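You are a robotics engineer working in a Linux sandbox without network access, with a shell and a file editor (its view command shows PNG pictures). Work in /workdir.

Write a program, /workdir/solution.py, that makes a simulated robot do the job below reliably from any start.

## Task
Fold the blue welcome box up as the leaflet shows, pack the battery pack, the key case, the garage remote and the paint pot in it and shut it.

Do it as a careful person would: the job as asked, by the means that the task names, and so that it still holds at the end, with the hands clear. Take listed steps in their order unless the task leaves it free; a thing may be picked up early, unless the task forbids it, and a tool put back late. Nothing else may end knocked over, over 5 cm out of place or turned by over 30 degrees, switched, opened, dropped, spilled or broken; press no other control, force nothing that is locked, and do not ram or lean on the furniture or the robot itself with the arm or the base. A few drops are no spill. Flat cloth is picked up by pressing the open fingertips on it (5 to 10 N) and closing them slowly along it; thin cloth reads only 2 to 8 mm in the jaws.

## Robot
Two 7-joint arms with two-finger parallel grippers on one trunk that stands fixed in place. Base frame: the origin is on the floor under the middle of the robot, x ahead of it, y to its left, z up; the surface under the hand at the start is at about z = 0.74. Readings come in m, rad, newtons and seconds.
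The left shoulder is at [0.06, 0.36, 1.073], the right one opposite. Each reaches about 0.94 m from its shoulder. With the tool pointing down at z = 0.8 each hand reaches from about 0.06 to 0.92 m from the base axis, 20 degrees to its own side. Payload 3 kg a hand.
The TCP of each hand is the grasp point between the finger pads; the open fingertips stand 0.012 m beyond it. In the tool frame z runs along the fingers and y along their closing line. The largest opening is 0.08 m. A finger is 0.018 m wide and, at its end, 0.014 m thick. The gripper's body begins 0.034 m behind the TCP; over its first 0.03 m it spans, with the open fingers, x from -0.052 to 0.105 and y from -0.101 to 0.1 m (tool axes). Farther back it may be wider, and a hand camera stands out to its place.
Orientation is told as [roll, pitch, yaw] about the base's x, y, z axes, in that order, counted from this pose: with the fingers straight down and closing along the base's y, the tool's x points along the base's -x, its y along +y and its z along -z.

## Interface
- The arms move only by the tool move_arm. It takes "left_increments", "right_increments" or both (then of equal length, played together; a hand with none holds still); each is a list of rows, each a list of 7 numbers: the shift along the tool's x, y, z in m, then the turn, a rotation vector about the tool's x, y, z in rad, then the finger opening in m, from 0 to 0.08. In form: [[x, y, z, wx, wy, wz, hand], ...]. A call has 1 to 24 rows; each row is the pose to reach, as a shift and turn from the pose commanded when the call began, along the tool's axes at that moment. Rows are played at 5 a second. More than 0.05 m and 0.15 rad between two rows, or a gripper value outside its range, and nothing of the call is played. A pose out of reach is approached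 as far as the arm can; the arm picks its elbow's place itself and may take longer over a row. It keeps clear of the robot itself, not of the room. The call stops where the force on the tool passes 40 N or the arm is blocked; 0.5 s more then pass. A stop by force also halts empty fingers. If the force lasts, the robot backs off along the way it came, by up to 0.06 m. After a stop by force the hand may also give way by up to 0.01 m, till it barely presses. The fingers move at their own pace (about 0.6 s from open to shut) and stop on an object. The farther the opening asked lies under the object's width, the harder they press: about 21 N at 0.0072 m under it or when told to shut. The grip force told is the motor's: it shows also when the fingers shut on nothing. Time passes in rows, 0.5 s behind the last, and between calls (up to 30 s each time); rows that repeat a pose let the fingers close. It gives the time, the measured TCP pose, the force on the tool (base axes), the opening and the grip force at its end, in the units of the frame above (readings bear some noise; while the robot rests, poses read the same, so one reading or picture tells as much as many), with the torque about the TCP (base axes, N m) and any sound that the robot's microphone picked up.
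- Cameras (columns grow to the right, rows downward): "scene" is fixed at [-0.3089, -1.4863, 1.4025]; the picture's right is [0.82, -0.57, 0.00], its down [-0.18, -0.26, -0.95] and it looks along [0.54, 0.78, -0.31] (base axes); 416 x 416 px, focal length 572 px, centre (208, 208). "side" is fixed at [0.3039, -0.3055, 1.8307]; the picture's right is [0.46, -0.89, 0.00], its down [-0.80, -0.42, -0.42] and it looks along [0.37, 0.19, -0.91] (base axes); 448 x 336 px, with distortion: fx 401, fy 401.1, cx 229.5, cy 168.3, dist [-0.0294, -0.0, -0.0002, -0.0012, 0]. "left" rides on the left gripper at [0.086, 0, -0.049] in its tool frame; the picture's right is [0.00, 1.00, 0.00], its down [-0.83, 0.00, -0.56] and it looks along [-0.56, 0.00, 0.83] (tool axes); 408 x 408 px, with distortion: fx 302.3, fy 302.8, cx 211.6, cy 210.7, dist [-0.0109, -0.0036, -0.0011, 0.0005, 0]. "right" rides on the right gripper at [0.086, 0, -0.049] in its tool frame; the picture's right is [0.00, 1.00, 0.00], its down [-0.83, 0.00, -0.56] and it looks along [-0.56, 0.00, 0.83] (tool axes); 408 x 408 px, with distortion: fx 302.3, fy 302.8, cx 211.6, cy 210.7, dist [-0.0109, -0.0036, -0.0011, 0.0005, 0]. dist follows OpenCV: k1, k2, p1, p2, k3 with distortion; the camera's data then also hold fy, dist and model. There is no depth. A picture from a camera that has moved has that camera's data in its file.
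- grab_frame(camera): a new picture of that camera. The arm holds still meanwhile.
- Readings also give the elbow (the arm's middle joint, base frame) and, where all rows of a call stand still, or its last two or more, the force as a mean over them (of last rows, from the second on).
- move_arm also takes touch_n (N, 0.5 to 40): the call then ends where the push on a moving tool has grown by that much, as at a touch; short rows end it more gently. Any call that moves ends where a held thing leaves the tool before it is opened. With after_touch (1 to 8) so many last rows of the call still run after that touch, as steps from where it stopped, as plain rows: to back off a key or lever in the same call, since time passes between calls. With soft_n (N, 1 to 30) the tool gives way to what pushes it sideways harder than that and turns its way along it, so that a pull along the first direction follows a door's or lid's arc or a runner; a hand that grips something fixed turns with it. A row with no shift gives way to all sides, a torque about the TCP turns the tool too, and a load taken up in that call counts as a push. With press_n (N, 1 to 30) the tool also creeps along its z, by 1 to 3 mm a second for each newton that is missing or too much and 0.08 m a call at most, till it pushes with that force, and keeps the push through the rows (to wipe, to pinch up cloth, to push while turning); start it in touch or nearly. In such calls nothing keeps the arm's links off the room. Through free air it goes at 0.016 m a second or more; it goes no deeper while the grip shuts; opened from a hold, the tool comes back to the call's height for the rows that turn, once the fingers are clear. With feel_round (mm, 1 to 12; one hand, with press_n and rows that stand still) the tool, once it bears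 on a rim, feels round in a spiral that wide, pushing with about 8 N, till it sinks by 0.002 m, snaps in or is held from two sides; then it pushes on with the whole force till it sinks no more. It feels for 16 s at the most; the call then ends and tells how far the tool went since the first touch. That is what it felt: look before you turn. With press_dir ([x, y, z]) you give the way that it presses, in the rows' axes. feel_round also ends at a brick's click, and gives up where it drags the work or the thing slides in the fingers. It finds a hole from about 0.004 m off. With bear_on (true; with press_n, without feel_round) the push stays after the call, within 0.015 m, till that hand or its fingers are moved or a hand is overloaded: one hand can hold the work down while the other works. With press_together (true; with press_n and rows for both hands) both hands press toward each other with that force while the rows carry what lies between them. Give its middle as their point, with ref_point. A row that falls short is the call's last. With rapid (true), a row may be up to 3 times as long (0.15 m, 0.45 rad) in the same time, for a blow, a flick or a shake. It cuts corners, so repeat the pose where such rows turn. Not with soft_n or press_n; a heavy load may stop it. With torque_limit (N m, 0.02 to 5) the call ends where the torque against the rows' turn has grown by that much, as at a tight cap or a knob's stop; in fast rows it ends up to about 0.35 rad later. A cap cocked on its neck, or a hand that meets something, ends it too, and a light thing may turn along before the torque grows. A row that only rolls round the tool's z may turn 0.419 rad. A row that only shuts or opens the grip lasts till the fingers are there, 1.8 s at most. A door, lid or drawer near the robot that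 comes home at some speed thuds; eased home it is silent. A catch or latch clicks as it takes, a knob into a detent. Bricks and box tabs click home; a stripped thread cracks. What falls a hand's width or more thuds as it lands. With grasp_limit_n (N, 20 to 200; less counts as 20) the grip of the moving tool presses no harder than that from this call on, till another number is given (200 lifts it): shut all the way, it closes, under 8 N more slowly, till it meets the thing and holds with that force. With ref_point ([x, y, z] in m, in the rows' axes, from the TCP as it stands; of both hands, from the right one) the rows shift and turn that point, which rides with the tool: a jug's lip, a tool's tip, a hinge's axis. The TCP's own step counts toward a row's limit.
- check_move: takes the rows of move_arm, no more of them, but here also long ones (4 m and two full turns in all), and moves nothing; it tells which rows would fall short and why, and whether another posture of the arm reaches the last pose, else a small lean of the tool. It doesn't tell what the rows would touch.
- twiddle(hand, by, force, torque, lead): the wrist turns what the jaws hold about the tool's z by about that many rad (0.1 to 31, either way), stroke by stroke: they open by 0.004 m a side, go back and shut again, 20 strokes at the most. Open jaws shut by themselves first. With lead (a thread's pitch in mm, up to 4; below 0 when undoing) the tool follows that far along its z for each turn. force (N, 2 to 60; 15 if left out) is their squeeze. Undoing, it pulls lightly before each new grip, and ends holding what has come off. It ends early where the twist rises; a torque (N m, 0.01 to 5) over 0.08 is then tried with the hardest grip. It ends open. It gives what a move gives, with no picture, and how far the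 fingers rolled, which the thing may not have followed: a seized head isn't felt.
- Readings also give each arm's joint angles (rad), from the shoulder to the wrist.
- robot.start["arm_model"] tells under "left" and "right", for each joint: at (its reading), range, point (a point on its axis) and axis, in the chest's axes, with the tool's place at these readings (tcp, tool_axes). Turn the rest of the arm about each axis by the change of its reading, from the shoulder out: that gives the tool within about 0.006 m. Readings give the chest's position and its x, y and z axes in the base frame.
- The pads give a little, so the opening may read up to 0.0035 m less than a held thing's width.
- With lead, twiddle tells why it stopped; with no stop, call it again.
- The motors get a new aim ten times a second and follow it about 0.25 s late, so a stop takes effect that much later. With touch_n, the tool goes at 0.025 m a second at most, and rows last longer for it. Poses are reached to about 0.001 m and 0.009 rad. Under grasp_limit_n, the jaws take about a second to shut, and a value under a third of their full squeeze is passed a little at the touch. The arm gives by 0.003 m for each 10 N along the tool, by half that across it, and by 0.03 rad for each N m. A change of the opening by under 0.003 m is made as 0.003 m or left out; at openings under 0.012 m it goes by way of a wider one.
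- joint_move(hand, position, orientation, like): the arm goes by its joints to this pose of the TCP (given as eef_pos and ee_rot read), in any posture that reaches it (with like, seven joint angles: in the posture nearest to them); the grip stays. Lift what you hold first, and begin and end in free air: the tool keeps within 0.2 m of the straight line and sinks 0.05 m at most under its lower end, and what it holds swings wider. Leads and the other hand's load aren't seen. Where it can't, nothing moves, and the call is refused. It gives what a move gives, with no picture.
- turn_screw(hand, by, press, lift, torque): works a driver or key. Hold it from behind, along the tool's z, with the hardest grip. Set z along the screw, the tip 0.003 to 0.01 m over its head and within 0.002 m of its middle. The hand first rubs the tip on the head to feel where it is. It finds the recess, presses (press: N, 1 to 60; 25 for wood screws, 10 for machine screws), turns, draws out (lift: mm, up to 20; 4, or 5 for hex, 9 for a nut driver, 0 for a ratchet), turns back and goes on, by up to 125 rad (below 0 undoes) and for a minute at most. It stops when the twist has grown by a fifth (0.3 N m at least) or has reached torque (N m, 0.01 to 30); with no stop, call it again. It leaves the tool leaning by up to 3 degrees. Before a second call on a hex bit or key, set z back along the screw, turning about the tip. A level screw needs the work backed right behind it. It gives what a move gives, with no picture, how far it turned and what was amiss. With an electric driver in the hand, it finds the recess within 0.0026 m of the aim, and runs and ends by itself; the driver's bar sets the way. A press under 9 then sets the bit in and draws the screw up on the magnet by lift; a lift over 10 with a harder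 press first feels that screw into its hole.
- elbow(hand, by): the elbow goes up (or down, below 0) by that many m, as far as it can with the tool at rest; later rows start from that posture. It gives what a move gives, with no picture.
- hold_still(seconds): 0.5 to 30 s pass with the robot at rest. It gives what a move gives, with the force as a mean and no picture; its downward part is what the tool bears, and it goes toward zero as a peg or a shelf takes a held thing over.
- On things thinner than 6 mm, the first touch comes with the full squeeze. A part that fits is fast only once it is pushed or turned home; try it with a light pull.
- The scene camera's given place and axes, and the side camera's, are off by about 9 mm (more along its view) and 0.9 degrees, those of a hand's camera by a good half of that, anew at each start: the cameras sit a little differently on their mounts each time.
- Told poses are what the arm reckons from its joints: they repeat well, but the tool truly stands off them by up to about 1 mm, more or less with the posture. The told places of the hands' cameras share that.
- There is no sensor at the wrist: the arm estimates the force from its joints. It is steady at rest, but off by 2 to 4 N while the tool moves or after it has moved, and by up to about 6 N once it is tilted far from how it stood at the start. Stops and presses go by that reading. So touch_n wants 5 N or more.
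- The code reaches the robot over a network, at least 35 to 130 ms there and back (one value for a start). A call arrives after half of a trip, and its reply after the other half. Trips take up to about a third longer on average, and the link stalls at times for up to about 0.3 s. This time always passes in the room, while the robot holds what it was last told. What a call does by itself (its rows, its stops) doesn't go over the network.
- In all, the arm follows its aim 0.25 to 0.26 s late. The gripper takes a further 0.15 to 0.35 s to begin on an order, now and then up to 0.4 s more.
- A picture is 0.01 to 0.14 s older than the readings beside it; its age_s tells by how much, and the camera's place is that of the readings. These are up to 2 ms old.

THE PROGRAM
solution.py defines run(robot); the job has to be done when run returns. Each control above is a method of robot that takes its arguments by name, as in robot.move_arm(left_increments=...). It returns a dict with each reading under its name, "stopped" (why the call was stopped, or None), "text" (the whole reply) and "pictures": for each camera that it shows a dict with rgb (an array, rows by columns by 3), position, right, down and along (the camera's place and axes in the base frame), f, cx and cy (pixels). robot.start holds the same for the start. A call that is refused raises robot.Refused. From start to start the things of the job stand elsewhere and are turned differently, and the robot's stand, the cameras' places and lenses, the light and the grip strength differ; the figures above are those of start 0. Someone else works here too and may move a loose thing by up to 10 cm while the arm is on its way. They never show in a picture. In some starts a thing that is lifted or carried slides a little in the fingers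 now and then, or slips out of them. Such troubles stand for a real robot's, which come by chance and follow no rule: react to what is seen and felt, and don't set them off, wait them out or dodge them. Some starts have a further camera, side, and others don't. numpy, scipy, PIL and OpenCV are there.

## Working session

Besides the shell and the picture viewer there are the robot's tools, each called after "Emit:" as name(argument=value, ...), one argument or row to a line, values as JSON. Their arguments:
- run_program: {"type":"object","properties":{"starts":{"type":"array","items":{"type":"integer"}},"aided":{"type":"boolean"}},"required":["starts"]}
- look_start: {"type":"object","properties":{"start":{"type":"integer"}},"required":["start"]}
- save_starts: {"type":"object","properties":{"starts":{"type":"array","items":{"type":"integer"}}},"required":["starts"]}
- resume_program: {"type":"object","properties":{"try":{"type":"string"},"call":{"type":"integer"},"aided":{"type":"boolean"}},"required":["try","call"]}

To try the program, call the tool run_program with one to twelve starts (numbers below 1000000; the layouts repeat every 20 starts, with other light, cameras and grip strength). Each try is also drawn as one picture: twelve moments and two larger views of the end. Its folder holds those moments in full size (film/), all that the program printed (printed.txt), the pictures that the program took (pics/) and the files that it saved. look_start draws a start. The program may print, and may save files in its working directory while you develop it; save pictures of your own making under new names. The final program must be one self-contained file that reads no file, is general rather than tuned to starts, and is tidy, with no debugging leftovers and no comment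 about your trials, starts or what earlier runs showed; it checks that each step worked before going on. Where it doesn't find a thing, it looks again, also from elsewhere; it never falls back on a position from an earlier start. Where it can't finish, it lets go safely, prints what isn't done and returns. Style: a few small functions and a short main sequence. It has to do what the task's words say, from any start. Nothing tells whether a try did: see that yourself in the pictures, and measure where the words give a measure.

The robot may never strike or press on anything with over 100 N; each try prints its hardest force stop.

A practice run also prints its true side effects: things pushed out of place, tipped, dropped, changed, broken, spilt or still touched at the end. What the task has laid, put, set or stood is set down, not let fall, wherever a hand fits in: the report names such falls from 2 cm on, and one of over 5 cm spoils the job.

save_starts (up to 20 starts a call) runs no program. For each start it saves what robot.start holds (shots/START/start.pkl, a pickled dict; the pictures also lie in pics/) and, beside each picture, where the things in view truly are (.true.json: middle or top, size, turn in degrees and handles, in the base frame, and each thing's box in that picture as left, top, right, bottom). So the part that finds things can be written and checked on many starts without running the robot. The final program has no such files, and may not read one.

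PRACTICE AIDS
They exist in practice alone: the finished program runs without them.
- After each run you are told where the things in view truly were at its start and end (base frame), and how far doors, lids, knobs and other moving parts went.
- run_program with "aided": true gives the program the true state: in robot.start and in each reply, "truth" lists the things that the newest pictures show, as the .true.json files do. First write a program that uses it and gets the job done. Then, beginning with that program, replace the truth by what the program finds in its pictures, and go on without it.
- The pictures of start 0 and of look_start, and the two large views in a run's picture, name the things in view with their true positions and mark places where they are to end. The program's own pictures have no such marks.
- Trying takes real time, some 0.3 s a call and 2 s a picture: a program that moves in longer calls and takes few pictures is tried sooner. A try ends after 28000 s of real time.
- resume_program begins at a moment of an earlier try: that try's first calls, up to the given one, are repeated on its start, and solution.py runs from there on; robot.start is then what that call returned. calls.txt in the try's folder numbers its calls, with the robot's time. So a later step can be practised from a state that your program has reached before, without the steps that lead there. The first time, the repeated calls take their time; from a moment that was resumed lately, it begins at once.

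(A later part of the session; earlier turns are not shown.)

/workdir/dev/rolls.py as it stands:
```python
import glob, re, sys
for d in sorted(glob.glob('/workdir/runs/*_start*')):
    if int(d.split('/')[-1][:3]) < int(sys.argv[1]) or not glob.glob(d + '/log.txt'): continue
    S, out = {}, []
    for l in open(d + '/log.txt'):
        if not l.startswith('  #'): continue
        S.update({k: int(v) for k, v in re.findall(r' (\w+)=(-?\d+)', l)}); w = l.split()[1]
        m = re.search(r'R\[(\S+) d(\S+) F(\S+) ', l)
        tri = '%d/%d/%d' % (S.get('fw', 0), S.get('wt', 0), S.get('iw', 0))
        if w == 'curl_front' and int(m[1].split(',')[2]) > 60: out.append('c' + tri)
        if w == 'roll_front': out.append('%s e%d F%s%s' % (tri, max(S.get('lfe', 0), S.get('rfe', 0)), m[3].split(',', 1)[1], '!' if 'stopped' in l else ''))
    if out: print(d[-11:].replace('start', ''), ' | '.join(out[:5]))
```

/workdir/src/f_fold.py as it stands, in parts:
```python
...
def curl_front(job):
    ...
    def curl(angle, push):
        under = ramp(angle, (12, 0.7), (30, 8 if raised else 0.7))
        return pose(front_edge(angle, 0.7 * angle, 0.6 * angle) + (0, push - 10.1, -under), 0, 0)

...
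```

Emit:
resume_program(
  try="062_start37",
  call=207,
  aided=true,
)

```text
start 37: the program ran to its end; ended at 368 s after 31 calls; force stops 0; side effects: none; picture: runs/073_start37/film.png
truly, at the start (base frame, m): blue welcome box middle [0.543, -0.107, 0.741], turned -8.0 degrees; battery pack middle [0.574, 0.475, 0.748], turned -162.0 degrees; blue welcome box inside top [0.543, -0.105, 0.743], turned -8.0 degrees; key case middle [0.752, -0.246, 0.749], turned -51.0 degrees; garage remote middle [0.527, -0.409, 0.748], turned 61.0 degrees; paint pot middle [0.612, 0.356, 0.75], turned -145.0 degrees; blue welcome box inner wall middle [0.519, -0.28, 0.741], turned to 0.0 degrees (shut 90.0, open 0.0); blue welcome box wall top middle [0.523, -0.253, 0.741], turned to -0.0 degrees (shut 90.0, open 0.0); blue welcome box lid flap middle [0.59, 0.237, 0.741], turned to 0.0 degrees (shut 90.0, open 0.0); blue welcome box front wall middle [0.526, -0.226, 0.741], turned to -0.0 degrees (shut 90.0, open 0.0); blue welcome box left front ear middle [0.412, -0.212, 0.741], turned to -0.0 degrees (shut 90.0, open 0.0); blue welcome box lid middle [0.575, 0.127, 0.741], turned to 0.0 degrees (shut 90.0, open 0.0); blue welcome box right lid wing middle [0.68, 0.116, 0.741], turned to 0.0 degrees (shut 90.0, open 0.0); blue welcome box right front ear middle [0.641, -0.244, 0.741], turned to -0.0 degrees (shut 90.0, open 0.0); blue welcome box left lid wing middle [0.47, 0.145, 0.741], turned to 0.0 degrees (shut 90.0, open 0.0); leaflet middle [0.829, 0.037, 0.873], turned -102.0 degrees
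truly, at the end (base frame, m): blue welcome box middle [0.504, -0.044, 0.741], turned -4.0 degrees; battery pack middle [0.574, 0.475, 0.748], turned -162.0 degrees; blue welcome box inside top [0.504, -0.042, 0.743], turned -4.0 degrees; key case middle [0.752, -0.246, 0.749], turned -51.0 degrees; garage remote middle [0.527, -0.409, 0.748], turned 61.0 degrees; paint pot middle [0.708, 0.341, 0.75], turned -145.0 degrees; blue welcome box wall top middle [0.498, -0.137, 0.79], turned to 83.7 degrees (shut 90.0, open 0.0); blue welcome box front wall middle [0.498, -0.14, 0.766], turned to 89.4 degrees (shut 90.0, open 0.0); blue welcome box inner wall middle [0.499, -0.133, 0.767], turned to 95.4 degrees (shut 90.0, open 0.0); blue welcome box lid flap middle [0.526, 0.303, 0.742], turned to 0.0 degrees (shut 90.0, open 0.0); blue welcome box right front ear middle [0.561, -0.141, 0.766], turned to 89.7 degrees (shut 90.0, open 0.0); blue welcome box left front ear middle [0.436, -0.133, 0.766], turned to 89.9 degrees (shut 90.0, open 0.0); blue welcome box lid middle [0.519, 0.192, 0.742], turned to -0.2 degrees (shut 90.0, open 0.0); blue welcome box left lid wing middle [0.414, 0.202, 0.742], turned to 0.2 degrees (shut 90.0, open 0.0); blue welcome box right lid wing middle [0.625, 0.189, 0.742], turned to 0.2 degrees (shut 90.0, open 0.0); blue welcome box right side middle [0.596, -0.049, 0.766], turned to 88.8 degrees (shut 90.0, open 0.0)
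truly, parts that move: blue welcome box inner wall turns from 90 (shut) to 0 (open) degrees: 0 at the start, -1.5 to 111 on the way, 95.4 at the end; blue welcome box wall top turns from 90 (shut) to 0 (open) degrees: -0 at the start, -0 to 83.7 on the way, 83.7 at the end; blue welcome box lid flap turns from 90 (shut) to 0 (open) degrees: 0 at the start, 0 to 0 on the way, 0 at the end; blue welcome box front wall turns from 90 (shut) to 0 (open) degrees: -0 at the start, -0.1 to 90 on the way, 89.4 at the end; blue welcome box left front ear turns from 90 (shut) to 0 (open) degrees: -0 at the start, -0 to 168.7 on the way, 89.9 at the end; blue welcome box lid turns from 90 (shut) to 0 (open) degrees: 0 at the start, -0.3 to 0.2 on the way, -0.2 at the end; blue welcome box right lid wing turns from 90 (shut) to 0 (open) degrees: 0 at the start, 0 to 0.2 on the way, 0.2 at the end; blue welcome box right front ear turns from 90 (shut) to 0 (open) degrees: -0 at the start, -0 to 168.8 on the way, 89.7 at the end
Not done: crease the wings, press the tabs home, slide the box aside, fold the flap, fold the near wing, fold the far wing, slide the box back, pack the battery pack, pack the key case, pack the garage remote, pack the paint pot, crease the back wall, shut the lid
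```

```bash
cd /workdir && python dev/rolls.py 72
```

```text
072_39 c36/40/12 | 62/60/12 e90 F-2,4 | 82/80/12 e90 F-1,4 | 88/93/58 e90 F4,5
073_37 c37/37/13 | 62/59/12 e90 F-1,4 | 83/79/12 e90 F1,4 | 88/82/72 e90 F4,6
```

```bash
cd /workdir && sed -i 's/(30, 8 if raised else 0.7)/(30, 7 if raised else 0.7)/' src/f_fold.py && ./build.sh final && python -m py_compile solution.py && awk 'length>120' solution.py | wc -l && tail -12 solution.py && rm -rf tmp/src074 && cp -r src tmp/src074 && cp solution.py tmp/final074.py && md5sum solution.py
```

```text
0
    yield seat
    yield "shut the lid", shut_lid


def run(robot):
    job = Job(robot)
    ahead = steps(job)
    for title, step in ahead:
        if not attempt(job, title, step):
            print("Not done:", ", ".join([title, *dict(ahead)]))
            return
    print("The box is folded, packed and shut.")
d1d2fac2aea01554535eb1ae1b0ac74c  solution.py
```

Emit:
run_program(
  starts=[50,51,52,53,54,55,56,57,58,59],
)

```text
start 50: the program crashed; ended at 31 s after 24 calls; force stops 0; side effects: none; picture: runs/074_start50/film.png
truly, at the start (base frame, m): blue welcome box middle [0.449, 0.132, 0.741], turned 176.0 degrees; battery pack middle [0.546, 0.408, 0.748], turned -93.0 degrees; blue welcome box inside top [0.449, 0.13, 0.743], turned 176.0 degrees; key case middle [0.395, -0.321, 0.749], turned 96.0 degrees; garage remote middle [0.576, -0.31, 0.748], turned 22.0 degrees; paint pot middle [0.604, 0.49, 0.75], turned 6.0 degrees; blue welcome box lid middle [0.433, -0.104, 0.741], turned to 0.0 degrees (shut 90.0, open 0.0); blue welcome box back wall middle [0.441, 0.011, 0.741], turned to -0.0 degrees (shut 90.0, open 0.0); blue welcome box left lid wing middle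 [0.539, -0.114, 0.741], turned to 0.0 degrees (shut 90.0, open 0.0); blue welcome box left back ear middle [0.556, 0.004, 0.741], turned to 0.0 degrees (shut 90.0, open 0.0); blue welcome box right lid wing middle [0.327, -0.1, 0.741], turned to 0.0 degrees (shut 90.0, open 0.0); blue welcome box lid flap middle [0.426, -0.215, 0.741], turned to 0.0 degrees (shut 90.0, open 0.0); blue welcome box right back ear middle [0.326, 0.019, 0.741], turned to 0.0 degrees (shut 90.0, open 0.0); blue welcome box left side middle [0.565, 0.124, 0.741], turned to 0.0 degrees (shut 90.0, open 0.0); blue welcome box left front ear middle [0.573, 0.246, 0.741], turned to -0.0 degrees (shut 90.0, open 0.0); blue welcome box inner wall middle [0.461, 0.306, 0.741], turned to 0.0 degrees (shut 90.0, open 0.0)
truly, at the end (base frame, m): blue welcome box middle [0.449, 0.132, 0.741], turned 176.0 degrees; battery pack middle [0.546, 0.408, 0.748], turned -93.0 degrees; blue welcome box inside top [0.449, 0.13, 0.743], turned 176.0 degrees; key case middle [0.395, -0.321, 0.749], turned 96.0 degrees; garage remote middle [0.576, -0.31, 0.748], turned 22.0 degrees; paint pot middle [0.604, 0.49, 0.75], turned 6.0 degrees
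truly, parts that move: blue welcome box lid turns from 90 (shut) to 0 (open) degrees: 0 at the start, 0 to 0 on the way, 0 at the end; blue welcome box back wall turns from 90 (shut) to 0 (open) degrees: -0 at the start, -0 to -0 on the way, -0 at the end; blue welcome box left lid wing turns from 90 (shut) to 0 (open) degrees: 0 at the start, 0 to 0 on the way, 0 at the end; blue welcome box left back ear turns from 90 (shut) to 0 (open) degrees: 0 at the start, 0 to 0 on the way, 0 at the end; blue welcome box right lid wing turns from 90 (shut) to 0 (open) degrees: 0 at the start, 0 to 0 on the way, 0 at the end; blue welcome box lid flap turns from 90 (shut) to 0 (open) degrees: 0 at the start, 0 to 0 on the way, 0 at the end; blue welcome box right back ear turns from 90 (shut) to 0 (open) degrees: 0 at the start, 0 to 0 on the way, 0 at the end; blue welcome box left side turns from 90 (shut) to 0 (open) degrees: 0 at the start, 0 to 0 on the way, 0 at the end
Could not find the blank: the pictures of the blank do not agree.
Traceback (most recent call last):
  File "solution.py", line 1273, in run
    if not attempt(job, title, step):
           ~~~~~~~^^^^^^^^^^^^^^^^^^
  File "solution.py", line 1234, in attempt
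    take_stock(job)
    ~~~~~~~~~~^^^^^
  File "solution.py", line 1221, in take_stock
    job.things = job.find(views)
                 ~~~~~~~~^^^^^^^
  File "solution.py", line 578, in find
    return find_things(views, np.minimum(self.support, self.room) > -20)
                              ~~~~~~~~~~^^^^^^^^^^^^^^^^^^^^^^^^^
TypeError: '<=' not supported between instances of 'NoneType' and 'NoneType'

start 51: the program ran to its end; ended at 797 s after 492 calls; force stops 0; side effects: none; picture: runs/074_start51/film.png
truly, at the start (base frame, m): blue welcome box middle [0.555, 0.02, 0.741], turned 5.0 degrees; battery pack middle [0.566, 0.461, 0.748], turned -48.0 degrees; blue welcome box inside top [0.554, 0.021, 0.743], turned 5.0 degrees; key case middle [0.608, -0.233, 0.749], turned 119.0 degrees; garage remote middle [0.592, -0.393, 0.748], turned -24.0 degrees; paint pot middle [0.704, 0.388, 0.75], turned 135.0 degrees; blue welcome box wall top middle [0.569, -0.128, 0.741], turned to -0.0 degrees (shut 90.0, open 0.0); blue welcome box front wall middle [0.566, -0.1, 0.741], turned to -0.0 degrees (shut 90.0, open 0.0); blue welcome box inner wall middle [0.571, -0.155, 0.741], turned to 0.0 degrees (shut 90.0, open 0.0); blue welcome box left front ear middle [0.451, -0.113, 0.741], turned to -0.0 degrees (shut 90.0, open 0.0); blue welcome box lid flap middle [0.522, 0.365, 0.741], turned to 0.0 degrees (shut 90.0, open 0.0); blue welcome box left side middle [0.439, 0.009, 0.741], turned to 0.0 degrees (shut 90.0, open 0.0); blue welcome box right front ear middle [0.681, -0.091, 0.741], turned to -0.0 degrees (shut 90.0, open 0.0); blue welcome box right lid wing middle [0.637, 0.268, 0.741], turned to 0.0 degrees (shut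 90.0, open 0.0); blue welcome box lid middle [0.532, 0.255, 0.741], turned to 0.0 degrees (shut 90.0, open 0.0); blue welcome box right side middle [0.67, 0.031, 0.741], turned to 0.0 degrees (shut 90.0, open 0.0)
truly, at the end (base frame, m): blue welcome box middle [0.527, -0.005, 0.741], turned 1.0 degrees; battery pack middle [0.497, 0.04, 0.751], turned -89.0 degrees; blue welcome box inside top [0.527, -0.003, 0.743], turned 1.0 degrees; key case middle [0.563, -0.041, 0.752], turned 91.0 degrees; garage remote middle [0.567, 0.041, 0.751], turned 0.0 degrees; paint pot middle [0.491, -0.041, 0.753], turned 135.0 degrees; blue welcome box wall top middle [0.528, -0.098, 0.79], turned to 88.2 degrees (shut 90.0, open 0.0); blue welcome box front wall middle [0.528, -0.102, 0.766], turned to 89.4 degrees (shut 90.0, open 0.0); blue welcome box inner wall middle [0.528, -0.095, 0.766], turned to 91.0 degrees (shut 90.0, open 0.0); blue welcome box lid flap middle [0.528, -0.09, 0.768], turned to 86.5 degrees (shut 90.0, open 0.0); blue welcome box left front ear middle [0.466, -0.099, 0.766], turned to 89.6 degrees (shut 90.0, open 0.0); blue welcome box right front ear middle [0.591, -0.098, 0.766], turned to 89.6 degrees (shut 90.0, open 0.0); blue welcome box lid middle [0.527, 0.002, 0.788], turned to 93.2 degrees (shut 90.0, open 0.0); blue welcome box left lid wing middle [0.441, -0.002, 0.77], turned to 90.9 degrees (shut 90.0, open 0.0); blue welcome box right lid wing middle [0.614, 0.0, 0.77], turned to 91.1 degrees (shut 90.0, open 0.0); blue welcome box left side middle [0.435, -0.006, 0.766], turned to 89.3 degrees (shut 90.0, open 0.0)
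truly, parts that move: blue welcome box wall top turns from 90 (shut) to 0 (open) degrees: -0 at the start, -0 to 96 on the way, 88.2 at the end; blue welcome box front wall turns from 90 (shut) to 0 (open) degrees: -0 at the start, -0.2 to 90 on the way, 89.4 at the end; blue welcome box inner wall turns from 90 (shut) to 0 (open) degrees: 0 at the start, -1.6 to 110.6 on the way, 91 at the end; blue welcome box left front ear turns from 90 (shut) to 0 (open) degrees: -0 at the start, -0 to 168.8 on the way, 89.6 at the end; blue welcome box lid flap turns from 90 (shut) to 0 (open) degrees: 0 at the start, 0 to 111.2 on the way, 86.5 at the end; blue welcome box left side turns from 90 (shut) to 0 (open) degrees: 0 at the start, 0 to 92 on the way, 89.3 at the end; blue welcome box right front ear turns from 90 (shut) to 0 (open) degrees: -0 at the start, -0 to 169.6 on the way, 89.6 at the end; blue welcome box right lid wing turns from 90 (shut) to 0 (open) degrees: 0 at the start, 0 to 172 on the way, 91.1 at the end
The box is folded, packed and shut.

start 52: the program ran to its end; ended at 747 s after 472 calls; force stops 0; side effects: none; picture: runs/074_start52/film.png
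truly, at the start (base frame, m): blue welcome box middle [0.522, -0.104, 0.741], turned -12.0 degrees; battery pack middle [0.579, 0.457, 0.748], turned -167.0 degrees; blue welcome box inside top [0.523, -0.102, 0.743], turned -12.0 degrees; key case middle [0.592, -0.489, 0.749], turned 64.0 degrees; garage remote middle [0.724, -0.079, 0.748], turned -170.0 degrees; paint pot middle [0.605, 0.335, 0.75], turned -120.0 degrees; blue welcome box right front ear middle [0.611, -0.247, 0.741], turned to -0.0 degrees (shut 90.0, open 0.0); blue welcome box left lid wing middle [0.467, 0.152, 0.741], turned to 0.0 degrees (shut 90.0, open 0.0); blue welcome box front wall middle [0.498, -0.222, 0.741], turned to -0.0 degrees (shut 90.0, open 0.0); blue welcome box wall top middle [0.492, -0.249, 0.741], turned to -0.0 degrees (shut 90.0, open 0.0); blue welcome box right side middle [0.636, -0.127, 0.741], turned to 0.0 degrees (shut 90.0, open 0.0); blue welcome box lid flap middle [0.593, 0.236, 0.741], turned to 0.0 degrees (shut 90.0, open 0.0); blue welcome box lid middle [0.57, 0.128, 0.741], turned to 0.0 degrees (shut 90.0, open 0.0); blue welcome box inner wall middle [0.487, -0.275, 0.741], turned to 0.0 degrees (shut 90.0, open 0.0); blue welcome box left back ear middle [0.434, 0.038, 0.741], turned to 0.0 degrees (shut 90.0, open 0.0); blue welcome box left front ear middle [0.384, -0.2, 0.741], turned to -0.0 degrees (shut 90.0, open 0.0)
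truly, at the end (base frame, m): blue welcome box middle [0.521, -0.044, 0.741], turned 0.0 degrees; battery pack middle [0.489, 0.0, 0.751], turned -91.0 degrees; blue welcome box inside top [0.521, -0.043, 0.743], turned 0.0 degrees; key case middle [0.556, -0.082, 0.752], turned 90.0 degrees; garage remote middle [0.561, -0.003, 0.751], turned 0.0 degrees; paint pot middle [0.485, -0.08, 0.753], turned -120.0 degrees; blue welcome box wall top middle [0.521, -0.138, 0.79], turned to 86.9 degrees (shut 90.0, open 0.0); blue welcome box front wall middle [0.521, -0.141, 0.766], turned to 89.4 degrees (shut 90.0, open 0.0); blue welcome box inner wall middle [0.521, -0.134, 0.766], turned to 92.2 degrees (shut 90.0, open 0.0); blue welcome box lid flap middle [0.521, -0.129, 0.768], turned to 86.4 degrees (shut 90.0, open 0.0); blue welcome box right front ear middle [0.583, -0.138, 0.766], turned to 89.6 degrees (shut 90.0, open 0.0); blue welcome box left front ear middle [0.458, -0.138, 0.766], turned to 89.6 degrees (shut 90.0, open 0.0); blue welcome box lid middle [0.521, -0.037, 0.788], turned to 93.3 degrees (shut 90.0, open 0.0); blue welcome box right lid wing middle [0.607, -0.04, 0.769], turned to 90.8 degrees (shut 90.0, open 0.0); blue welcome box left lid wing middle [0.434, -0.04, 0.769], turned to 90.8 degrees (shut 90.0, open 0.0); blue welcome box right side middle [0.612, -0.044, 0.766], turned to 89.3 degrees (shut 90.0, open 0.0)
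truly, parts that move: blue welcome box right front ear turns from 90 (shut) to 0 (open) degrees: -0 at the start, -0 to 168.2 on the way, 89.6 at the end; blue welcome box left lid wing turns from 90 (shut) to 0 (open) degrees: 0 at the start, 0 to 172 on the way, 90.8 at the end; blue welcome box front wall turns from 90 (shut) to 0 (open) degrees: -0 at the start, -0.1 to 90.5 on the way, 89.4 at the end; blue welcome box wall top turns from 90 (shut) to 0 (open) degrees: -0 at the start, -0 to 94.3 on the way, 86.9 at the end; blue welcome box right side turns from 90 (shut) to 0 (open) degrees: 0 at the start, 0 to 92 on the way, 89.3 at the end; blue welcome box lid flap turns from 90 (shut) to 0 (open) degrees: 0 at the start, 0 to 108.9 on the way, 86.4 at the end; blue welcome box lid turns from 90 (shut) to 0 (open) degrees: 0 at the start, -2.4 to 93.3 on the way, 93.3 at the end; blue welcome box inner wall turns from 90 (shut) to 0 (open) degrees: 0 at the start, 0 to 109.8 on the way, 92.2 at the end
The box is folded, packed and shut.

start 53: the program ran to its end; ended at 732 s after 465 calls; force stops 0; side effects: none; picture: runs/074_start53/film.png
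truly, at the start (base frame, m): blue welcome box middle [0.603, -0.135, 0.741], turned 18.0 degrees; battery pack middle [0.562, 0.476, 0.748], turned -172.0 degrees; blue welcome box inside top [0.603, -0.133, 0.743], turned 18.0 degrees; key case middle [0.607, -0.408, 0.749], turned -88.0 degrees; garage remote middle [0.425, -0.297, 0.748], turned -166.0 degrees; paint pot middle [0.52, 0.4, 0.75], turned -135.0 degrees; blue welcome box lid flap middle [0.497, 0.196, 0.741], turned to 0.0 degrees (shut 90.0, open 0.0); blue welcome box lid middle [0.531, 0.09, 0.741], turned to 0.0 degrees (shut 90.0, open 0.0); blue welcome box left front ear middle [0.531, -0.286, 0.741], turned to -0.0 degrees (shut 90.0, open 0.0); blue welcome box right lid wing middle [0.631, 0.126, 0.741], turned to 0.0 degrees (shut 90.0, open 0.0); blue welcome box left lid wing middle [0.429, 0.061, 0.741], turned to 0.0 degrees (shut 90.0, open 0.0); blue welcome box left side middle [0.493, -0.17, 0.741], turned to 0.0 degrees (shut 90.0, open 0.0); blue welcome box back wall middle [0.566, -0.02, 0.741], turned to -0.0 degrees (shut 90.0, open 0.0); blue welcome box front wall middle [0.64, -0.25, 0.741], turned to -0.0 degrees (shut 90.0, open 0.0); blue welcome box right back ear middle [0.677, 0.015, 0.741], turned to 0.0 degrees (shut 90.0, open 0.0); blue welcome box left back ear middle [0.457, -0.055, 0.741], turned to 0.0 degrees (shut 90.0, open 0.0)
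truly, at the end (base frame, m): blue welcome box middle [0.521, -0.046, 0.741], turned 0.0 degrees; battery pack middle [0.489, -0.001, 0.751], turned -91.0 degrees; blue welcome box inside top [0.521, -0.044, 0.743], turned 0.0 degrees; key case middle [0.555, -0.083, 0.752], turned -90.0 degrees; garage remote middle [0.561, -0.002, 0.751], turned 180.0 degrees; paint pot middle [0.484, -0.081, 0.753], turned -136.0 degrees; blue welcome box wall top middle [0.521, -0.14, 0.79], turned to 87.7 degrees (shut 90.0, open 0.0); blue welcome box front wall middle [0.521, -0.143, 0.766], turned to 89.4 degrees (shut 90.0, open 0.0); blue welcome box inner wall middle [0.521, -0.136, 0.766], turned to 91.5 degrees (shut 90.0, open 0.0); blue welcome box lid flap middle [0.521, -0.131, 0.767], turned to 86.3 degrees (shut 90.0, open 0.0); blue welcome box left front ear middle [0.459, -0.14, 0.766], turned to 89.6 degrees (shut 90.0, open 0.0); blue welcome box right front ear middle [0.584, -0.14, 0.766], turned to 89.6 degrees (shut 90.0, open 0.0); blue welcome box lid middle [0.522, -0.039, 0.788], turned to 93.4 degrees (shut 90.0, open 0.0); blue welcome box left lid wing middle [0.435, -0.042, 0.769], turned to 90.7 degrees (shut 90.0, open 0.0); blue welcome box right lid wing middle [0.608, -0.042, 0.769], turned to 90.8 degrees (shut 90.0, open 0.0); blue welcome box left side middle [0.43, -0.046, 0.766], turned to 89.3 degrees (shut 90.0, open 0.0)
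truly, parts that move: blue welcome box lid flap turns from 90 (shut) to 0 (open) degrees: 0 at the start, 0 to 111.4 on the way, 86.3 at the end; blue welcome box lid turns from 90 (shut) to 0 (open) degrees: 0 at the start, -2.3 to 93.4 on the way, 93.4 at the end; blue welcome box left front ear turns from 90 (shut) to 0 (open) degrees: -0 at the start, -0 to 168.2 on the way, 89.6 at the end; blue welcome box right lid wing turns from 90 (shut) to 0 (open) degrees: 0 at the start, 0 to 172 on the way, 90.8 at the end; blue welcome box left lid wing turns from 90 (shut) to 0 (open) degrees: 0 at the start, 0 to 172 on the way, 90.7 at the end; blue welcome box left side turns from 90 (shut) to 0 (open) degrees: 0 at the start, 0 to 92 on the way, 89.3 at the end; blue welcome box back wall turns from 90 (shut) to 0 (open) degrees: -0 at the start, -0.3 to 90.5 on the way, 87.4 at the end; blue welcome box front wall turns from 90 (shut) to 0 (open) degrees: -0 at the start, -0.2 to 90.4 on the way, 89.4 at the end
Could not make room: the garage remote is no longer where it was.
The box is folded, packed and shut.

start 54: the program ran to its end; ended at 758 s after 500 calls; force stops 2, the hardest at 40 N; side effects: none; picture: runs/074_start54/film.png
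truly, at the start (base frame, m): blue welcome box middle [0.491, -0.1, 0.741], turned 2.0 degrees; battery pack middle [0.709, 0.257, 0.748], turned 154.0 degrees; blue welcome box inside top [0.491, -0.099, 0.743], turned 2.0 degrees; key case middle [0.654, -0.414, 0.749], turned 28.0 degrees; garage remote middle [0.377, -0.301, 0.748], turned -127.0 degrees; paint pot middle [0.543, 0.389, 0.75], turned 87.0 degrees; blue welcome box right front ear middle [0.611, -0.218, 0.741], turned to -0.0 degrees (shut 90.0, open 0.0); blue welcome box right lid wing middle [0.588, 0.143, 0.741], turned to 0.0 degrees (shut 90.0, open 0.0); blue welcome box inner wall middle [0.497, -0.275, 0.741], turned to 0.0 degrees (shut 90.0, open 0.0); blue welcome box wall top middle [0.496, -0.248, 0.741], turned to -0.0 degrees (shut 90.0, open 0.0); blue welcome box front wall middle [0.495, -0.221, 0.741], turned to -0.0 degrees (shut 90.0, open 0.0); blue welcome box lid middle [0.482, 0.136, 0.741], turned to 0.0 degrees (shut 90.0, open 0.0); leaflet middle [0.789, -0.114, 0.873], turned -80.0 degrees; blue welcome box lid flap middle [0.478, 0.247, 0.741], turned to 0.0 degrees (shut 90.0, open 0.0); blue welcome box right side middle [0.607, -0.096, 0.741], turned to 0.0 degrees (shut 90.0, open 0.0); blue welcome box right back ear middle [0.602, 0.024, 0.741], turned to 0.0 degrees (shut 90.0, open 0.0)
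truly, at the end (base frame, m): blue welcome box middle [0.461, -0.064, 0.741], turned 5.0 degrees; battery pack middle [0.426, -0.023, 0.751], turned 95.0 degrees; blue welcome box inside top [0.461, -0.063, 0.743], turned 5.0 degrees; garage remote middle [0.497, -0.015, 0.751], turned -175.0 degrees; paint pot middle [0.429, -0.102, 0.753], turned 91.0 degrees; blue welcome box wall top middle [0.47, -0.157, 0.79], turned to 89.0 degrees (shut 90.0, open 0.0); blue welcome box front wall middle [0.47, -0.161, 0.766], turned to 89.4 degrees (shut 90.0, open 0.0); blue welcome box inner wall middle [0.47, -0.154, 0.766], turned to 90.1 degrees (shut 90.0, open 0.0); blue welcome box lid flap middle [0.469, -0.149, 0.767], turned to 86.3 degrees (shut 90.0, open 0.0); blue welcome box right front ear middle [0.532, -0.151, 0.766], turned to 89.6 degrees (shut 90.0, open 0.0); blue welcome box left front ear middle [0.408, -0.163, 0.766], turned to 89.6 degrees (shut 90.0, open 0.0); blue welcome box lid middle [0.461, -0.057, 0.788], turned to 93.4 degrees (shut 90.0, open 0.0); blue welcome box right lid wing middle [0.547, -0.052, 0.769], turned to 90.5 degrees (shut 90.0, open 0.0); blue welcome box left lid wing middle [0.375, -0.068, 0.769], turned to 91.0 degrees (shut 90.0, open 0.0); blue welcome box right side middle [0.553, -0.056, 0.766], turned to 89.3 degrees (shut 90.0, open 0.0); blue welcome box left side middle [0.37, -0.073, 0.766], turned to 89.3 degrees (shut 90.0, open 0.0)
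truly, parts that move: blue welcome box right front ear turns from 90 (shut) to 0 (open) degrees: -0 at the start, -0 to 168.8 on the way, 89.6 at the end; blue welcome box right lid wing turns from 90 (shut) to 0 (open) degrees: 0 at the start, 0 to 172 on the way, 90.5 at the end; blue welcome box inner wall turns from 90 (shut) to 0 (open) degrees: 0 at the start, 0 to 108.6 on the way, 90.1 at the end; blue welcome box wall top turns from 90 (shut) to 0 (open) degrees: -0 at the start, -0 to 89.4 on the way, 89 at the end; blue welcome box front wall turns from 90 (shut) to 0 (open) degrees: -0 at the start, -0.2 to 90.3 on the way, 89.4 at the end; blue welcome box lid turns from 90 (shut) to 0 (open) degrees: 0 at the start, -2.4 to 93.4 on the way, 93.4 at the end; blue welcome box lid flap turns from 90 (shut) to 0 (open) degrees: 0 at the start, 0 to 111.4 on the way, 86.3 at the end; blue welcome box right side turns from 90 (shut) to 0 (open) degrees: 0 at the start, -0.1 to 92 on the way, 89.3 at the end
Could not crease the wings: stopped in row 8 (right hand): the force on the tool passed its limit at 40 N (the readings are from after the stop).
Could not press the tabs home: stopped in row 2 (right hand): the force on the tool passed its limit at 40 N (the readings are from after the stop).
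The box is folded, packed and shut.

start 55: the program ran to its end; ended at 784 s after 516 calls; force stops 0; side effects: none; picture: runs/074_start55/film.png
truly, at the start (base frame, m): blue welcome box middle [0.567, 0.081, 0.741], turned 33.0 degrees; battery pack middle [0.545, 0.432, 0.748], turned 129.0 degrees; blue welcome box inside top [0.566, 0.083, 0.743], turned 33.0 degrees; key case middle [0.587, -0.188, 0.749], turned -102.0 degrees; garage remote middle [0.454, -0.142, 0.748], turned -111.0 degrees; paint pot middle [0.598, 0.589, 0.75], turned -53.0 degrees; blue welcome box left front ear middle [0.537, -0.084, 0.741], turned to -0.0 degrees (shut 90.0, open 0.0); blue welcome box left side middle [0.47, 0.018, 0.741], turned to 0.0 degrees (shut 90.0, open 0.0); blue welcome box right lid wing middle [0.523, 0.34, 0.741], turned to 0.0 degrees (shut 90.0, open 0.0); blue welcome box lid flap middle [0.376, 0.372, 0.741], turned to 0.0 degrees (shut 90.0, open 0.0); blue welcome box front wall middle [0.633, -0.019, 0.741], turned to -0.0 degrees (shut 90.0, open 0.0); blue welcome box wall top middle [0.648, -0.042, 0.741], turned to -0.0 degrees (shut 90.0, open 0.0); blue welcome box lid middle [0.437, 0.279, 0.741], turned to -0.0 degrees (shut 90.0, open 0.0); blue welcome box inner wall middle [0.663, -0.065, 0.741], turned to 0.0 degrees (shut 90.0, open 0.0); blue welcome box left back ear middle [0.404, 0.118, 0.741], turned to 0.0 degrees (shut 90.0, open 0.0); blue welcome box right back ear middle [0.597, 0.245, 0.741], turned to 0.0 degrees (shut 90.0, open 0.0)
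truly, at the end (base frame, m): blue welcome box middle [0.53, 0.095, 0.741], turned 0.0 degrees; blue welcome box inside top [0.53, 0.097, 0.743], turned 0.0 degrees; key case middle [0.563, 0.059, 0.752], turned -90.0 degrees; garage remote middle [0.569, 0.139, 0.751], turned -180.0 degrees; paint pot middle [0.493, 0.06, 0.753], turned -53.0 degrees; blue welcome box wall top middle [0.53, 0.002, 0.79], turned to 87.7 degrees (shut 90.0, open 0.0); blue welcome box front wall middle [0.53, -0.001, 0.766], turned to 89.4 degrees (shut 90.0, open 0.0); blue welcome box inner wall middle [0.53, 0.006, 0.766], turned to 91.4 degrees (shut 90.0, open 0.0); blue welcome box lid flap middle [0.53, 0.01, 0.767], turned to 86.3 degrees (shut 90.0, open 0.0); blue welcome box right front ear middle [0.592, 0.002, 0.766], turned to 89.6 degrees (shut 90.0, open 0.0); blue welcome box left front ear middle [0.467, 0.002, 0.766], turned to 89.6 degrees (shut 90.0, open 0.0); blue welcome box lid middle [0.53, 0.103, 0.788], turned to 93.4 degrees (shut 90.0, open 0.0); blue welcome box right lid wing middle [0.617, 0.1, 0.769], turned to 90.5 degrees (shut 90.0, open 0.0); blue welcome box left lid wing middle [0.443, 0.1, 0.769], turned to 90.5 degrees (shut 90.0, open 0.0); blue welcome box right side middle [0.622, 0.095, 0.766], turned to 89.3 degrees (shut 90.0, open 0.0); blue welcome box left side middle [0.438, 0.096, 0.766], turned to 89.3 degrees (shut 90.0, open 0.0)
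truly, parts that move: blue welcome box left front ear turns from 90 (shut) to 0 (open) degrees: -0 at the start, -0 to 169.1 on the way, 89.6 at the end; blue welcome box left side turns from 90 (shut) to 0 (open) degrees: 0 at the start, -0.2 to 92 on the way, 89.3 at the end; blue welcome box right lid wing turns from 90 (shut) to 0 (open) degrees: 0 at the start, 0 to 172 on the way, 90.5 at the end; blue welcome box lid flap turns from 90 (shut) to 0 (open) degrees: 0 at the start, 0 to 110.5 on the way, 86.3 at the end; blue welcome box front wall turns from 90 (shut) to 0 (open) degrees: -0 at the start, -0.1 to 90.1 on the way, 89.4 at the end; blue welcome box wall top turns from 90 (shut) to 0 (open) degrees: -0 at the start, -0 to 88.2 on the way, 87.7 at the end; blue welcome box lid turns from 90 (shut) to 0 (open) degrees: -0 at the start, -2.3 to 93.4 on the way, 93.4 at the end; blue welcome box inner wall turns from 90 (shut) to 0 (open) degrees: 0 at the start, 0 to 110.8 on the way, 91.4 at the end
The box is folded, packed and shut.

start 56: the program ran to its end; ended at 744 s after 472 calls; force stops 0; side effects: none; picture: runs/074_start56/film.png
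truly, at the start (base frame, m): blue welcome box middle [0.654, 0.049, 0.741], turned -8.0 degrees; battery pack middle [0.644, 0.5, 0.748], turned 75.0 degrees; blue welcome box inside top [0.654, 0.05, 0.743], turned -8.0 degrees; key case middle [0.524, -0.255, 0.749], turned -152.0 degrees; garage remote middle [0.682, -0.321, 0.748], turned 52.0 degrees; paint pot middle [0.433, 0.373, 0.75], turned 161.0 degrees; blue welcome box left front ear middle [0.523, -0.057, 0.741], turned to -0.0 degrees (shut 90.0, open 0.0); blue welcome box inner wall middle [0.631, -0.125, 0.741], turned to 0.0 degrees (shut 90.0, open 0.0); blue welcome box wall top middle [0.634, -0.098, 0.741], turned to -0.0 degrees (shut 90.0, open 0.0); blue welcome box front wall middle [0.638, -0.071, 0.741], turned to -0.0 degrees (shut 90.0, open 0.0); blue welcome box left lid wing middle [0.581, 0.3, 0.741], turned to 0.0 degrees (shut 90.0, open 0.0); blue welcome box left side middle [0.539, 0.064, 0.741], turned to 0.0 degrees (shut 90.0, open 0.0); blue welcome box lid flap middle [0.7, 0.393, 0.741], turned to 0.0 degrees (shut 90.0, open 0.0); blue welcome box right front ear middle [0.752, -0.088, 0.741], turned to -0.0 degrees (shut 90.0, open 0.0); blue welcome box lid middle [0.685, 0.283, 0.741], turned to 0.0 degrees (shut 90.0, open 0.0); blue welcome box left back ear middle [0.555, 0.183, 0.741], turned to 0.0 degrees (shut 90.0, open 0.0)
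truly, at the end (base frame, m): blue welcome box middle [0.518, 0.037, 0.741], turned 0.0 degrees; battery pack middle [0.487, 0.079, 0.751], turned 90.0 degrees; blue welcome box inside top [0.518, 0.038, 0.743], turned 0.0 degrees; key case middle [0.553, -0.001, 0.752], turned -90.0 degrees; garage remote middle [0.559, 0.08, 0.751], turned 0.0 degrees; paint pot middle [0.482, 0.001, 0.753], turned 161.0 degrees; blue welcome box wall top middle [0.517, -0.057, 0.79], turned to 87.1 degrees (shut 90.0, open 0.0); blue welcome box front wall middle [0.517, -0.06, 0.766], turned to 89.4 degrees (shut 90.0, open 0.0); blue welcome box inner wall middle [0.517, -0.053, 0.766], turned to 92.1 degrees (shut 90.0, open 0.0); blue welcome box lid flap middle [0.517, -0.048, 0.768], turned to 86.4 degrees (shut 90.0, open 0.0); blue welcome box right front ear middle [0.58, -0.057, 0.766], turned to 89.6 degrees (shut 90.0, open 0.0); blue welcome box left front ear middle [0.455, -0.056, 0.766], turned to 89.6 degrees (shut 90.0, open 0.0); blue welcome box lid middle [0.518, 0.044, 0.788], turned to 93.3 degrees (shut 90.0, open 0.0); blue welcome box right lid wing middle [0.605, 0.041, 0.769], turned to 89.9 degrees (shut 90.0, open 0.0); blue welcome box left lid wing middle [0.431, 0.041, 0.769], turned to 90.7 degrees (shut 90.0, open 0.0); blue welcome box right side middle [0.609, 0.037, 0.766], turned to 89.3 degrees (shut 90.0, open 0.0)
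truly, parts that move: blue welcome box left front ear turns from 90 (shut) to 0 (open) degrees: -0 at the start, -0 to 168.6 on the way, 89.6 at the end; blue welcome box inner wall turns from 90 (shut) to 0 (open) degrees: 0 at the start, -1.6 to 110.4 on the way, 92.1 at the end; blue welcome box wall top turns from 90 (shut) to 0 (open) degrees: -0 at the start, -0 to 87.9 on the way, 87.1 at the end; blue welcome box front wall turns from 90 (shut) to 0 (open) degrees: -0 at the start, -0.1 to 90.7 on the way, 89.4 at the end; blue welcome box left lid wing turns from 90 (shut) to 0 (open) degrees: 0 at the start, 0 to 172 on the way, 90.7 at the end; blue welcome box left side turns from 90 (shut) to 0 (open) degrees: 0 at the start, -0.3 to 92 on the way, 89 at the end; blue welcome box lid flap turns from 90 (shut) to 0 (open) degrees: 0 at the start, 0 to 110.8 on the way, 86.4 at the end; blue welcome box right front ear turns from 90 (shut) to 0 (open) degrees: -0 at the start, -0 to 168.8 on the way, 89.6 at the end
The box is folded, packed and shut.

start 57: the program ran to its end; ended at 820 s after 509 calls; force stops 0; side effects: none; picture: runs/074_start57/film.png
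truly, at the start (base frame, m): blue welcome box middle [0.543, -0.107, 0.741], turned -8.0 degrees; battery pack middle [0.574, 0.475, 0.748], turned -162.0 degrees; blue welcome box inside top [0.543, -0.105, 0.743], turned -8.0 degrees; key case middle [0.752, -0.246, 0.749], turned -51.0 degrees; garage remote middle [0.527, -0.409, 0.748], turned 61.0 degrees; paint pot middle [0.612, 0.356, 0.75], turned -145.0 degrees; blue welcome box right front ear middle [0.641, -0.244, 0.741], turned to -0.0 degrees (shut 90.0, open 0.0); blue welcome box wall top middle [0.523, -0.253, 0.741], turned to -0.0 degrees (shut 90.0, open 0.0); blue welcome box inner wall middle [0.519, -0.28, 0.741], turned to 0.0 degrees (shut 90.0, open 0.0); blue welcome box front wall middle [0.526, -0.226, 0.741], turned to -0.0 degrees (shut 90.0, open 0.0); blue welcome box right side middle [0.657, -0.122, 0.741], turned to 0.0 degrees (shut 90.0, open 0.0); blue welcome box left front ear middle [0.412, -0.212, 0.741], turned to -0.0 degrees (shut 90.0, open 0.0); blue welcome box lid flap middle [0.59, 0.237, 0.741], turned to 0.0 degrees (shut 90.0, open 0.0); blue welcome box right lid wing middle [0.68, 0.116, 0.741], turned to 0.0 degrees (shut 90.0, open 0.0); leaflet middle [0.829, 0.037, 0.873], turned -102.0 degrees; blue welcome box lid middle [0.575, 0.127, 0.741], turned to 0.0 degrees (shut 90.0, open 0.0)
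truly, at the end (base frame, m): blue welcome box middle [0.482, -0.043, 0.741], turned 0.0 degrees; battery pack middle [0.451, 0.002, 0.751], turned -91.0 degrees; blue welcome box inside top [0.482, -0.041, 0.743], turned 0.0 degrees; key case middle [0.517, -0.079, 0.752], turned 90.0 degrees; garage remote middle [0.523, -0.001, 0.751], turned -1.0 degrees; paint pot middle [0.445, -0.079, 0.753], turned -146.0 degrees; blue welcome box wall top middle [0.482, -0.136, 0.79], turned to 88.8 degrees (shut 90.0, open 0.0); blue welcome box front wall middle [0.482, -0.14, 0.766], turned to 89.4 degrees (shut 90.0, open 0.0); blue welcome box inner wall middle [0.482, -0.132, 0.766], turned to 90.4 degrees (shut 90.0, open 0.0); blue welcome box lid flap middle [0.482, -0.128, 0.768], turned to 86.4 degrees (shut 90.0, open 0.0); blue welcome box left front ear middle [0.419, -0.136, 0.766], turned to 89.6 degrees (shut 90.0, open 0.0); blue welcome box right front ear middle [0.544, -0.137, 0.766], turned to 89.6 degrees (shut 90.0, open 0.0); blue welcome box lid middle [0.482, -0.036, 0.788], turned to 93.3 degrees (shut 90.0, open 0.0); blue welcome box left lid wing middle [0.396, -0.038, 0.77], turned to 90.7 degrees (shut 90.0, open 0.0); blue welcome box right lid wing middle [0.569, -0.039, 0.77], turned to 90.8 degrees (shut 90.0, open 0.0); blue welcome box left side middle [0.391, -0.042, 0.766], turned to 89.3 degrees (shut 90.0, open 0.0)
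truly, parts that move: blue welcome box right front ear turns from 90 (shut) to 0 (open) degrees: -0 at the start, -0 to 168.6 on the way, 89.6 at the end; blue welcome box wall top turns from 90 (shut) to 0 (open) degrees: -0 at the start, -0 to 89.2 on the way, 88.8 at the end; blue welcome box inner wall turns from 90 (shut) to 0 (open) degrees: 0 at the start, -1.6 to 110.8 on the way, 90.4 at the end; blue welcome box front wall turns from 90 (shut) to 0 (open) degrees: -0 at the start, -0.1 to 90.6 on the way, 89.4 at the end; blue welcome box right side turns from 90 (shut) to 0 (open) degrees: 0 at the start, -0.1 to 91.9 on the way, 89.1 at the end; blue welcome box left front ear turns from 90 (shut) to 0 (open) degrees: -0 at the start, -0 to 168.5 on the way, 89.6 at the end; blue welcome box lid flap turns from 90 (shut) to 0 (open) degrees: 0 at the start, 0 to 110.9 on the way, 86.4 at the end; blue welcome box right lid wing turns from 90 (shut) to 0 (open) degrees: 0 at the start, 0 to 172 on the way, 90.8 at the end
Could not pack the key case: the key case is not between the fingers.
The box is folded, packed and shut.

start 58: the program ran to its end; ended at 776 s after 524 calls; force stops 0; side effects: none; picture: runs/074_start58/film.png
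truly, at the start (base frame, m): blue welcome box middle [0.564, -0.051, 0.741], turned 31.0 degrees; battery pack middle [0.589, 0.476, 0.748], turned -47.0 degrees; blue welcome box inside top [0.563, -0.05, 0.743], turned 31.0 degrees; key case middle [0.721, -0.334, 0.749], turned 112.0 degrees; garage remote middle [0.533, -0.327, 0.748], turned 29.0 degrees; paint pot middle [0.539, 0.326, 0.75], turned -153.0 degrees; blue welcome box right lid wing middle [0.533, 0.209, 0.741], turned to 0.0 degrees (shut 90.0, open 0.0); blue welcome box front wall middle [0.626, -0.155, 0.741], turned to -0.0 degrees (shut 90.0, open 0.0); blue welcome box right back ear middle [0.602, 0.111, 0.741], turned to 0.0 degrees (shut 90.0, open 0.0); blue welcome box left front ear middle [0.527, -0.216, 0.741], turned to -0.0 degrees (shut 90.0, open 0.0); blue welcome box wall top middle [0.64, -0.179, 0.741], turned to -0.0 degrees (shut 90.0, open 0.0); blue welcome box inner wall middle [0.653, -0.202, 0.741], turned to 0.0 degrees (shut 90.0, open 0.0); blue welcome box lid middle [0.444, 0.152, 0.741], turned to -0.0 degrees (shut 90.0, open 0.0); blue welcome box lid flap middle [0.387, 0.247, 0.741], turned to 0.0 degrees (shut 90.0, open 0.0); blue welcome box left side middle [0.465, -0.11, 0.741], turned to 0.0 degrees (shut 90.0, open 0.0); blue welcome box back wall middle [0.502, 0.052, 0.741], turned to -0.0 degrees (shut 90.0, open 0.0)
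truly, at the end (base frame, m): blue welcome box middle [0.522, -0.045, 0.741], turned 0.0 degrees; battery pack middle [0.491, -0.002, 0.751], turned -90.0 degrees; blue welcome box inside top [0.522, -0.043, 0.743], turned 0.0 degrees; garage remote middle [0.562, -0.001, 0.751], turned 0.0 degrees; blue welcome box wall top middle [0.522, -0.138, 0.79], turned to 88.5 degrees (shut 90.0, open 0.0); blue welcome box front wall middle [0.522, -0.142, 0.766], turned to 89.4 degrees (shut 90.0, open 0.0); blue welcome box inner wall middle [0.522, -0.134, 0.766], turned to 90.7 degrees (shut 90.0, open 0.0); blue welcome box lid flap middle [0.522, -0.13, 0.767], turned to 86.2 degrees (shut 90.0, open 0.0); blue welcome box left front ear middle [0.459, -0.138, 0.766], turned to 89.6 degrees (shut 90.0, open 0.0); blue welcome box right front ear middle [0.584, -0.138, 0.766], turned to 89.6 degrees (shut 90.0, open 0.0); blue welcome box lid middle [0.522, -0.038, 0.788], turned to 93.5 degrees (shut 90.0, open 0.0); blue welcome box left lid wing middle [0.435, -0.04, 0.769], turned to 90.0 degrees (shut 90.0, open 0.0); blue welcome box right lid wing middle [0.609, -0.041, 0.769], turned to 90.7 degrees (shut 90.0, open 0.0); blue welcome box left side middle [0.43, -0.045, 0.766], turned to 89.3 degrees (shut 90.0, open 0.0); blue welcome box right side middle [0.614, -0.045, 0.766], turned to 89.3 degrees (shut 90.0, open 0.0); blue welcome box back wall middle [0.522, 0.053, 0.766], turned to 87.4 degrees (shut 90.0, open 0.0)
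truly, parts that move: blue welcome box right lid wing turns from 90 (shut) to 0 (open) degrees: 0 at the start, 0 to 172 on the way, 90.7 at the end; blue welcome box front wall turns from 90 (shut) to 0 (open) degrees: -0 at the start, -0.2 to 90.2 on the way, 89.4 at the end; blue welcome box right back ear turns from 90 (shut) to 0 (open) degrees: 0 at the start, -0.1 to 168.9 on the way, 89.5 at the end; blue welcome box left front ear turns from 90 (shut) to 0 (open) degrees: -0 at the start, -0 to 168.9 on the way, 89.6 at the end; blue welcome box wall top turns from 90 (shut) to 0 (open) degrees: -0 at the start, -0 to 97.7 on the way, 88.5 at the end; blue welcome box inner wall turns from 90 (shut) to 0 (open) degrees: 0 at the start, 0 to 109.2 on the way, 90.7 at the end; blue welcome box lid turns from 90 (shut) to 0 (open) degrees: -0 at the start, -2.4 to 93.5 on the way, 93.5 at the end; blue welcome box lid flap turns from 90 (shut) to 0 (open) degrees: 0 at the start, 0 to 108.1 on the way, 86.2 at the end
Could not pack the key case: the key case is not between the fingers.
The box is folded, packed and shut.

start 59: the program ran to its end; ended at 746 s after 475 calls; force stops 0; side effects: none; picture: runs/074_start59/film.png
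truly, at the start (base frame, m): blue welcome box middle [0.491, 0.019, 0.741], turned -15.0 degrees; battery pack middle [0.43, 0.463, 0.748], turned 180.0 degrees; blue welcome box inside top [0.492, 0.021, 0.743], turned -15.0 degrees; key case middle [0.446, -0.291, 0.749], turned 157.0 degrees; garage remote middle [0.768, -0.311, 0.748], turned -168.0 degrees; paint pot middle [0.491, 0.548, 0.75], turned -8.0 degrees; blue welcome box right front ear middle [0.57, -0.13, 0.741], turned to -0.0 degrees (shut 90.0, open 0.0); blue welcome box lid flap middle [0.583, 0.354, 0.741], turned to 0.0 degrees (shut 90.0, open 0.0); blue welcome box right side middle [0.603, -0.012, 0.741], turned to 0.0 degrees (shut 90.0, open 0.0); blue welcome box front wall middle [0.459, -0.097, 0.741], turned to -0.0 degrees (shut 90.0, open 0.0); blue welcome box wall top middle [0.452, -0.124, 0.741], turned to -0.0 degrees (shut 90.0, open 0.0); blue welcome box lid middle [0.554, 0.247, 0.741], turned to 0.0 degrees (shut 90.0, open 0.0); blue welcome box inner wall middle [0.445, -0.15, 0.741], turned to 0.0 degrees (shut 90.0, open 0.0); blue welcome box left lid wing middle [0.453, 0.278, 0.741], turned to 0.0 degrees (shut 90.0, open 0.0); leaflet middle [0.856, -0.009, 0.873], turned -92.0 degrees; blue welcome box right lid wing middle [0.657, 0.222, 0.741], turned to 0.0 degrees (shut 90.0, open 0.0)
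truly, at the end (base frame, m): blue welcome box middle [0.518, 0.015, 0.741], turned -6.0 degrees; battery pack middle [0.493, 0.062, 0.751], turned 84.0 degrees; blue welcome box inside top [0.519, 0.017, 0.743], turned -6.0 degrees; garage remote middle [0.564, 0.055, 0.751], turned 174.0 degrees; paint pot middle [0.479, -0.018, 0.753], turned -15.0 degrees; blue welcome box wall top middle [0.509, -0.078, 0.79], turned to 89.0 degrees (shut 90.0, open 0.0); blue welcome box front wall middle [0.508, -0.081, 0.766], turned to 89.4 degrees (shut 90.0, open 0.0); blue welcome box inner wall middle [0.509, -0.074, 0.766], turned to 90.2 degrees (shut 90.0, open 0.0); blue welcome box lid flap middle [0.51, -0.07, 0.767], turned to 86.2 degrees (shut 90.0, open 0.0); blue welcome box right front ear middle [0.571, -0.084, 0.766], turned to 89.6 degrees (shut 90.0, open 0.0); blue welcome box left front ear middle [0.447, -0.071, 0.766], turned to 89.6 degrees (shut 90.0, open 0.0); blue welcome box lid middle [0.519, 0.022, 0.788], turned to 93.4 degrees (shut 90.0, open 0.0); blue welcome box right lid wing middle [0.605, 0.01, 0.769], turned to 90.3 degrees (shut 90.0, open 0.0); blue welcome box left lid wing middle [0.432, 0.028, 0.769], turned to 90.3 degrees (shut 90.0, open 0.0); blue welcome box right side middle [0.61, 0.005, 0.766], turned to 89.3 degrees (shut 90.0, open 0.0); blue welcome box left side middle [0.427, 0.025, 0.766], turned to 89.3 degrees (shut 90.0, open 0.0)
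truly, parts that move: blue welcome box right front ear turns from 90 (shut) to 0 (open) degrees: -0 at the start, -0 to 169.4 on the way, 89.6 at the end; blue welcome box lid flap turns from 90 (shut) to 0 (open) degrees: 0 at the start, 0 to 110.1 on the way, 86.2 at the end; blue welcome box right side turns from 90 (shut) to 0 (open) degrees: 0 at the start, 0 to 91.8 on the way, 89.3 at the end; blue welcome box front wall turns from 90 (shut) to 0 (open) degrees: -0 at the start, -0.2 to 90.4 on the way, 89.4 at the end; blue welcome box wall top turns from 90 (shut) to 0 (open) degrees: -0 at the start, -0 to 97.5 on the way, 89 at the end; blue welcome box lid turns from 90 (shut) to 0 (open) degrees: 0 at the start, -2.3 to 93.4 on the way, 93.4 at the end; blue welcome box inner wall turns from 90 (shut) to 0 (open) degrees: 0 at the start, 0 to 109.2 on the way, 90.2 at the end; blue welcome box left lid wing turns from 90 (shut) to 0 (open) degrees: 0 at the start, 0 to 170.5 on the way, 90.3 at the end
Could not make room: the key case is no longer where it was.
The box is folded, packed and shut.
```

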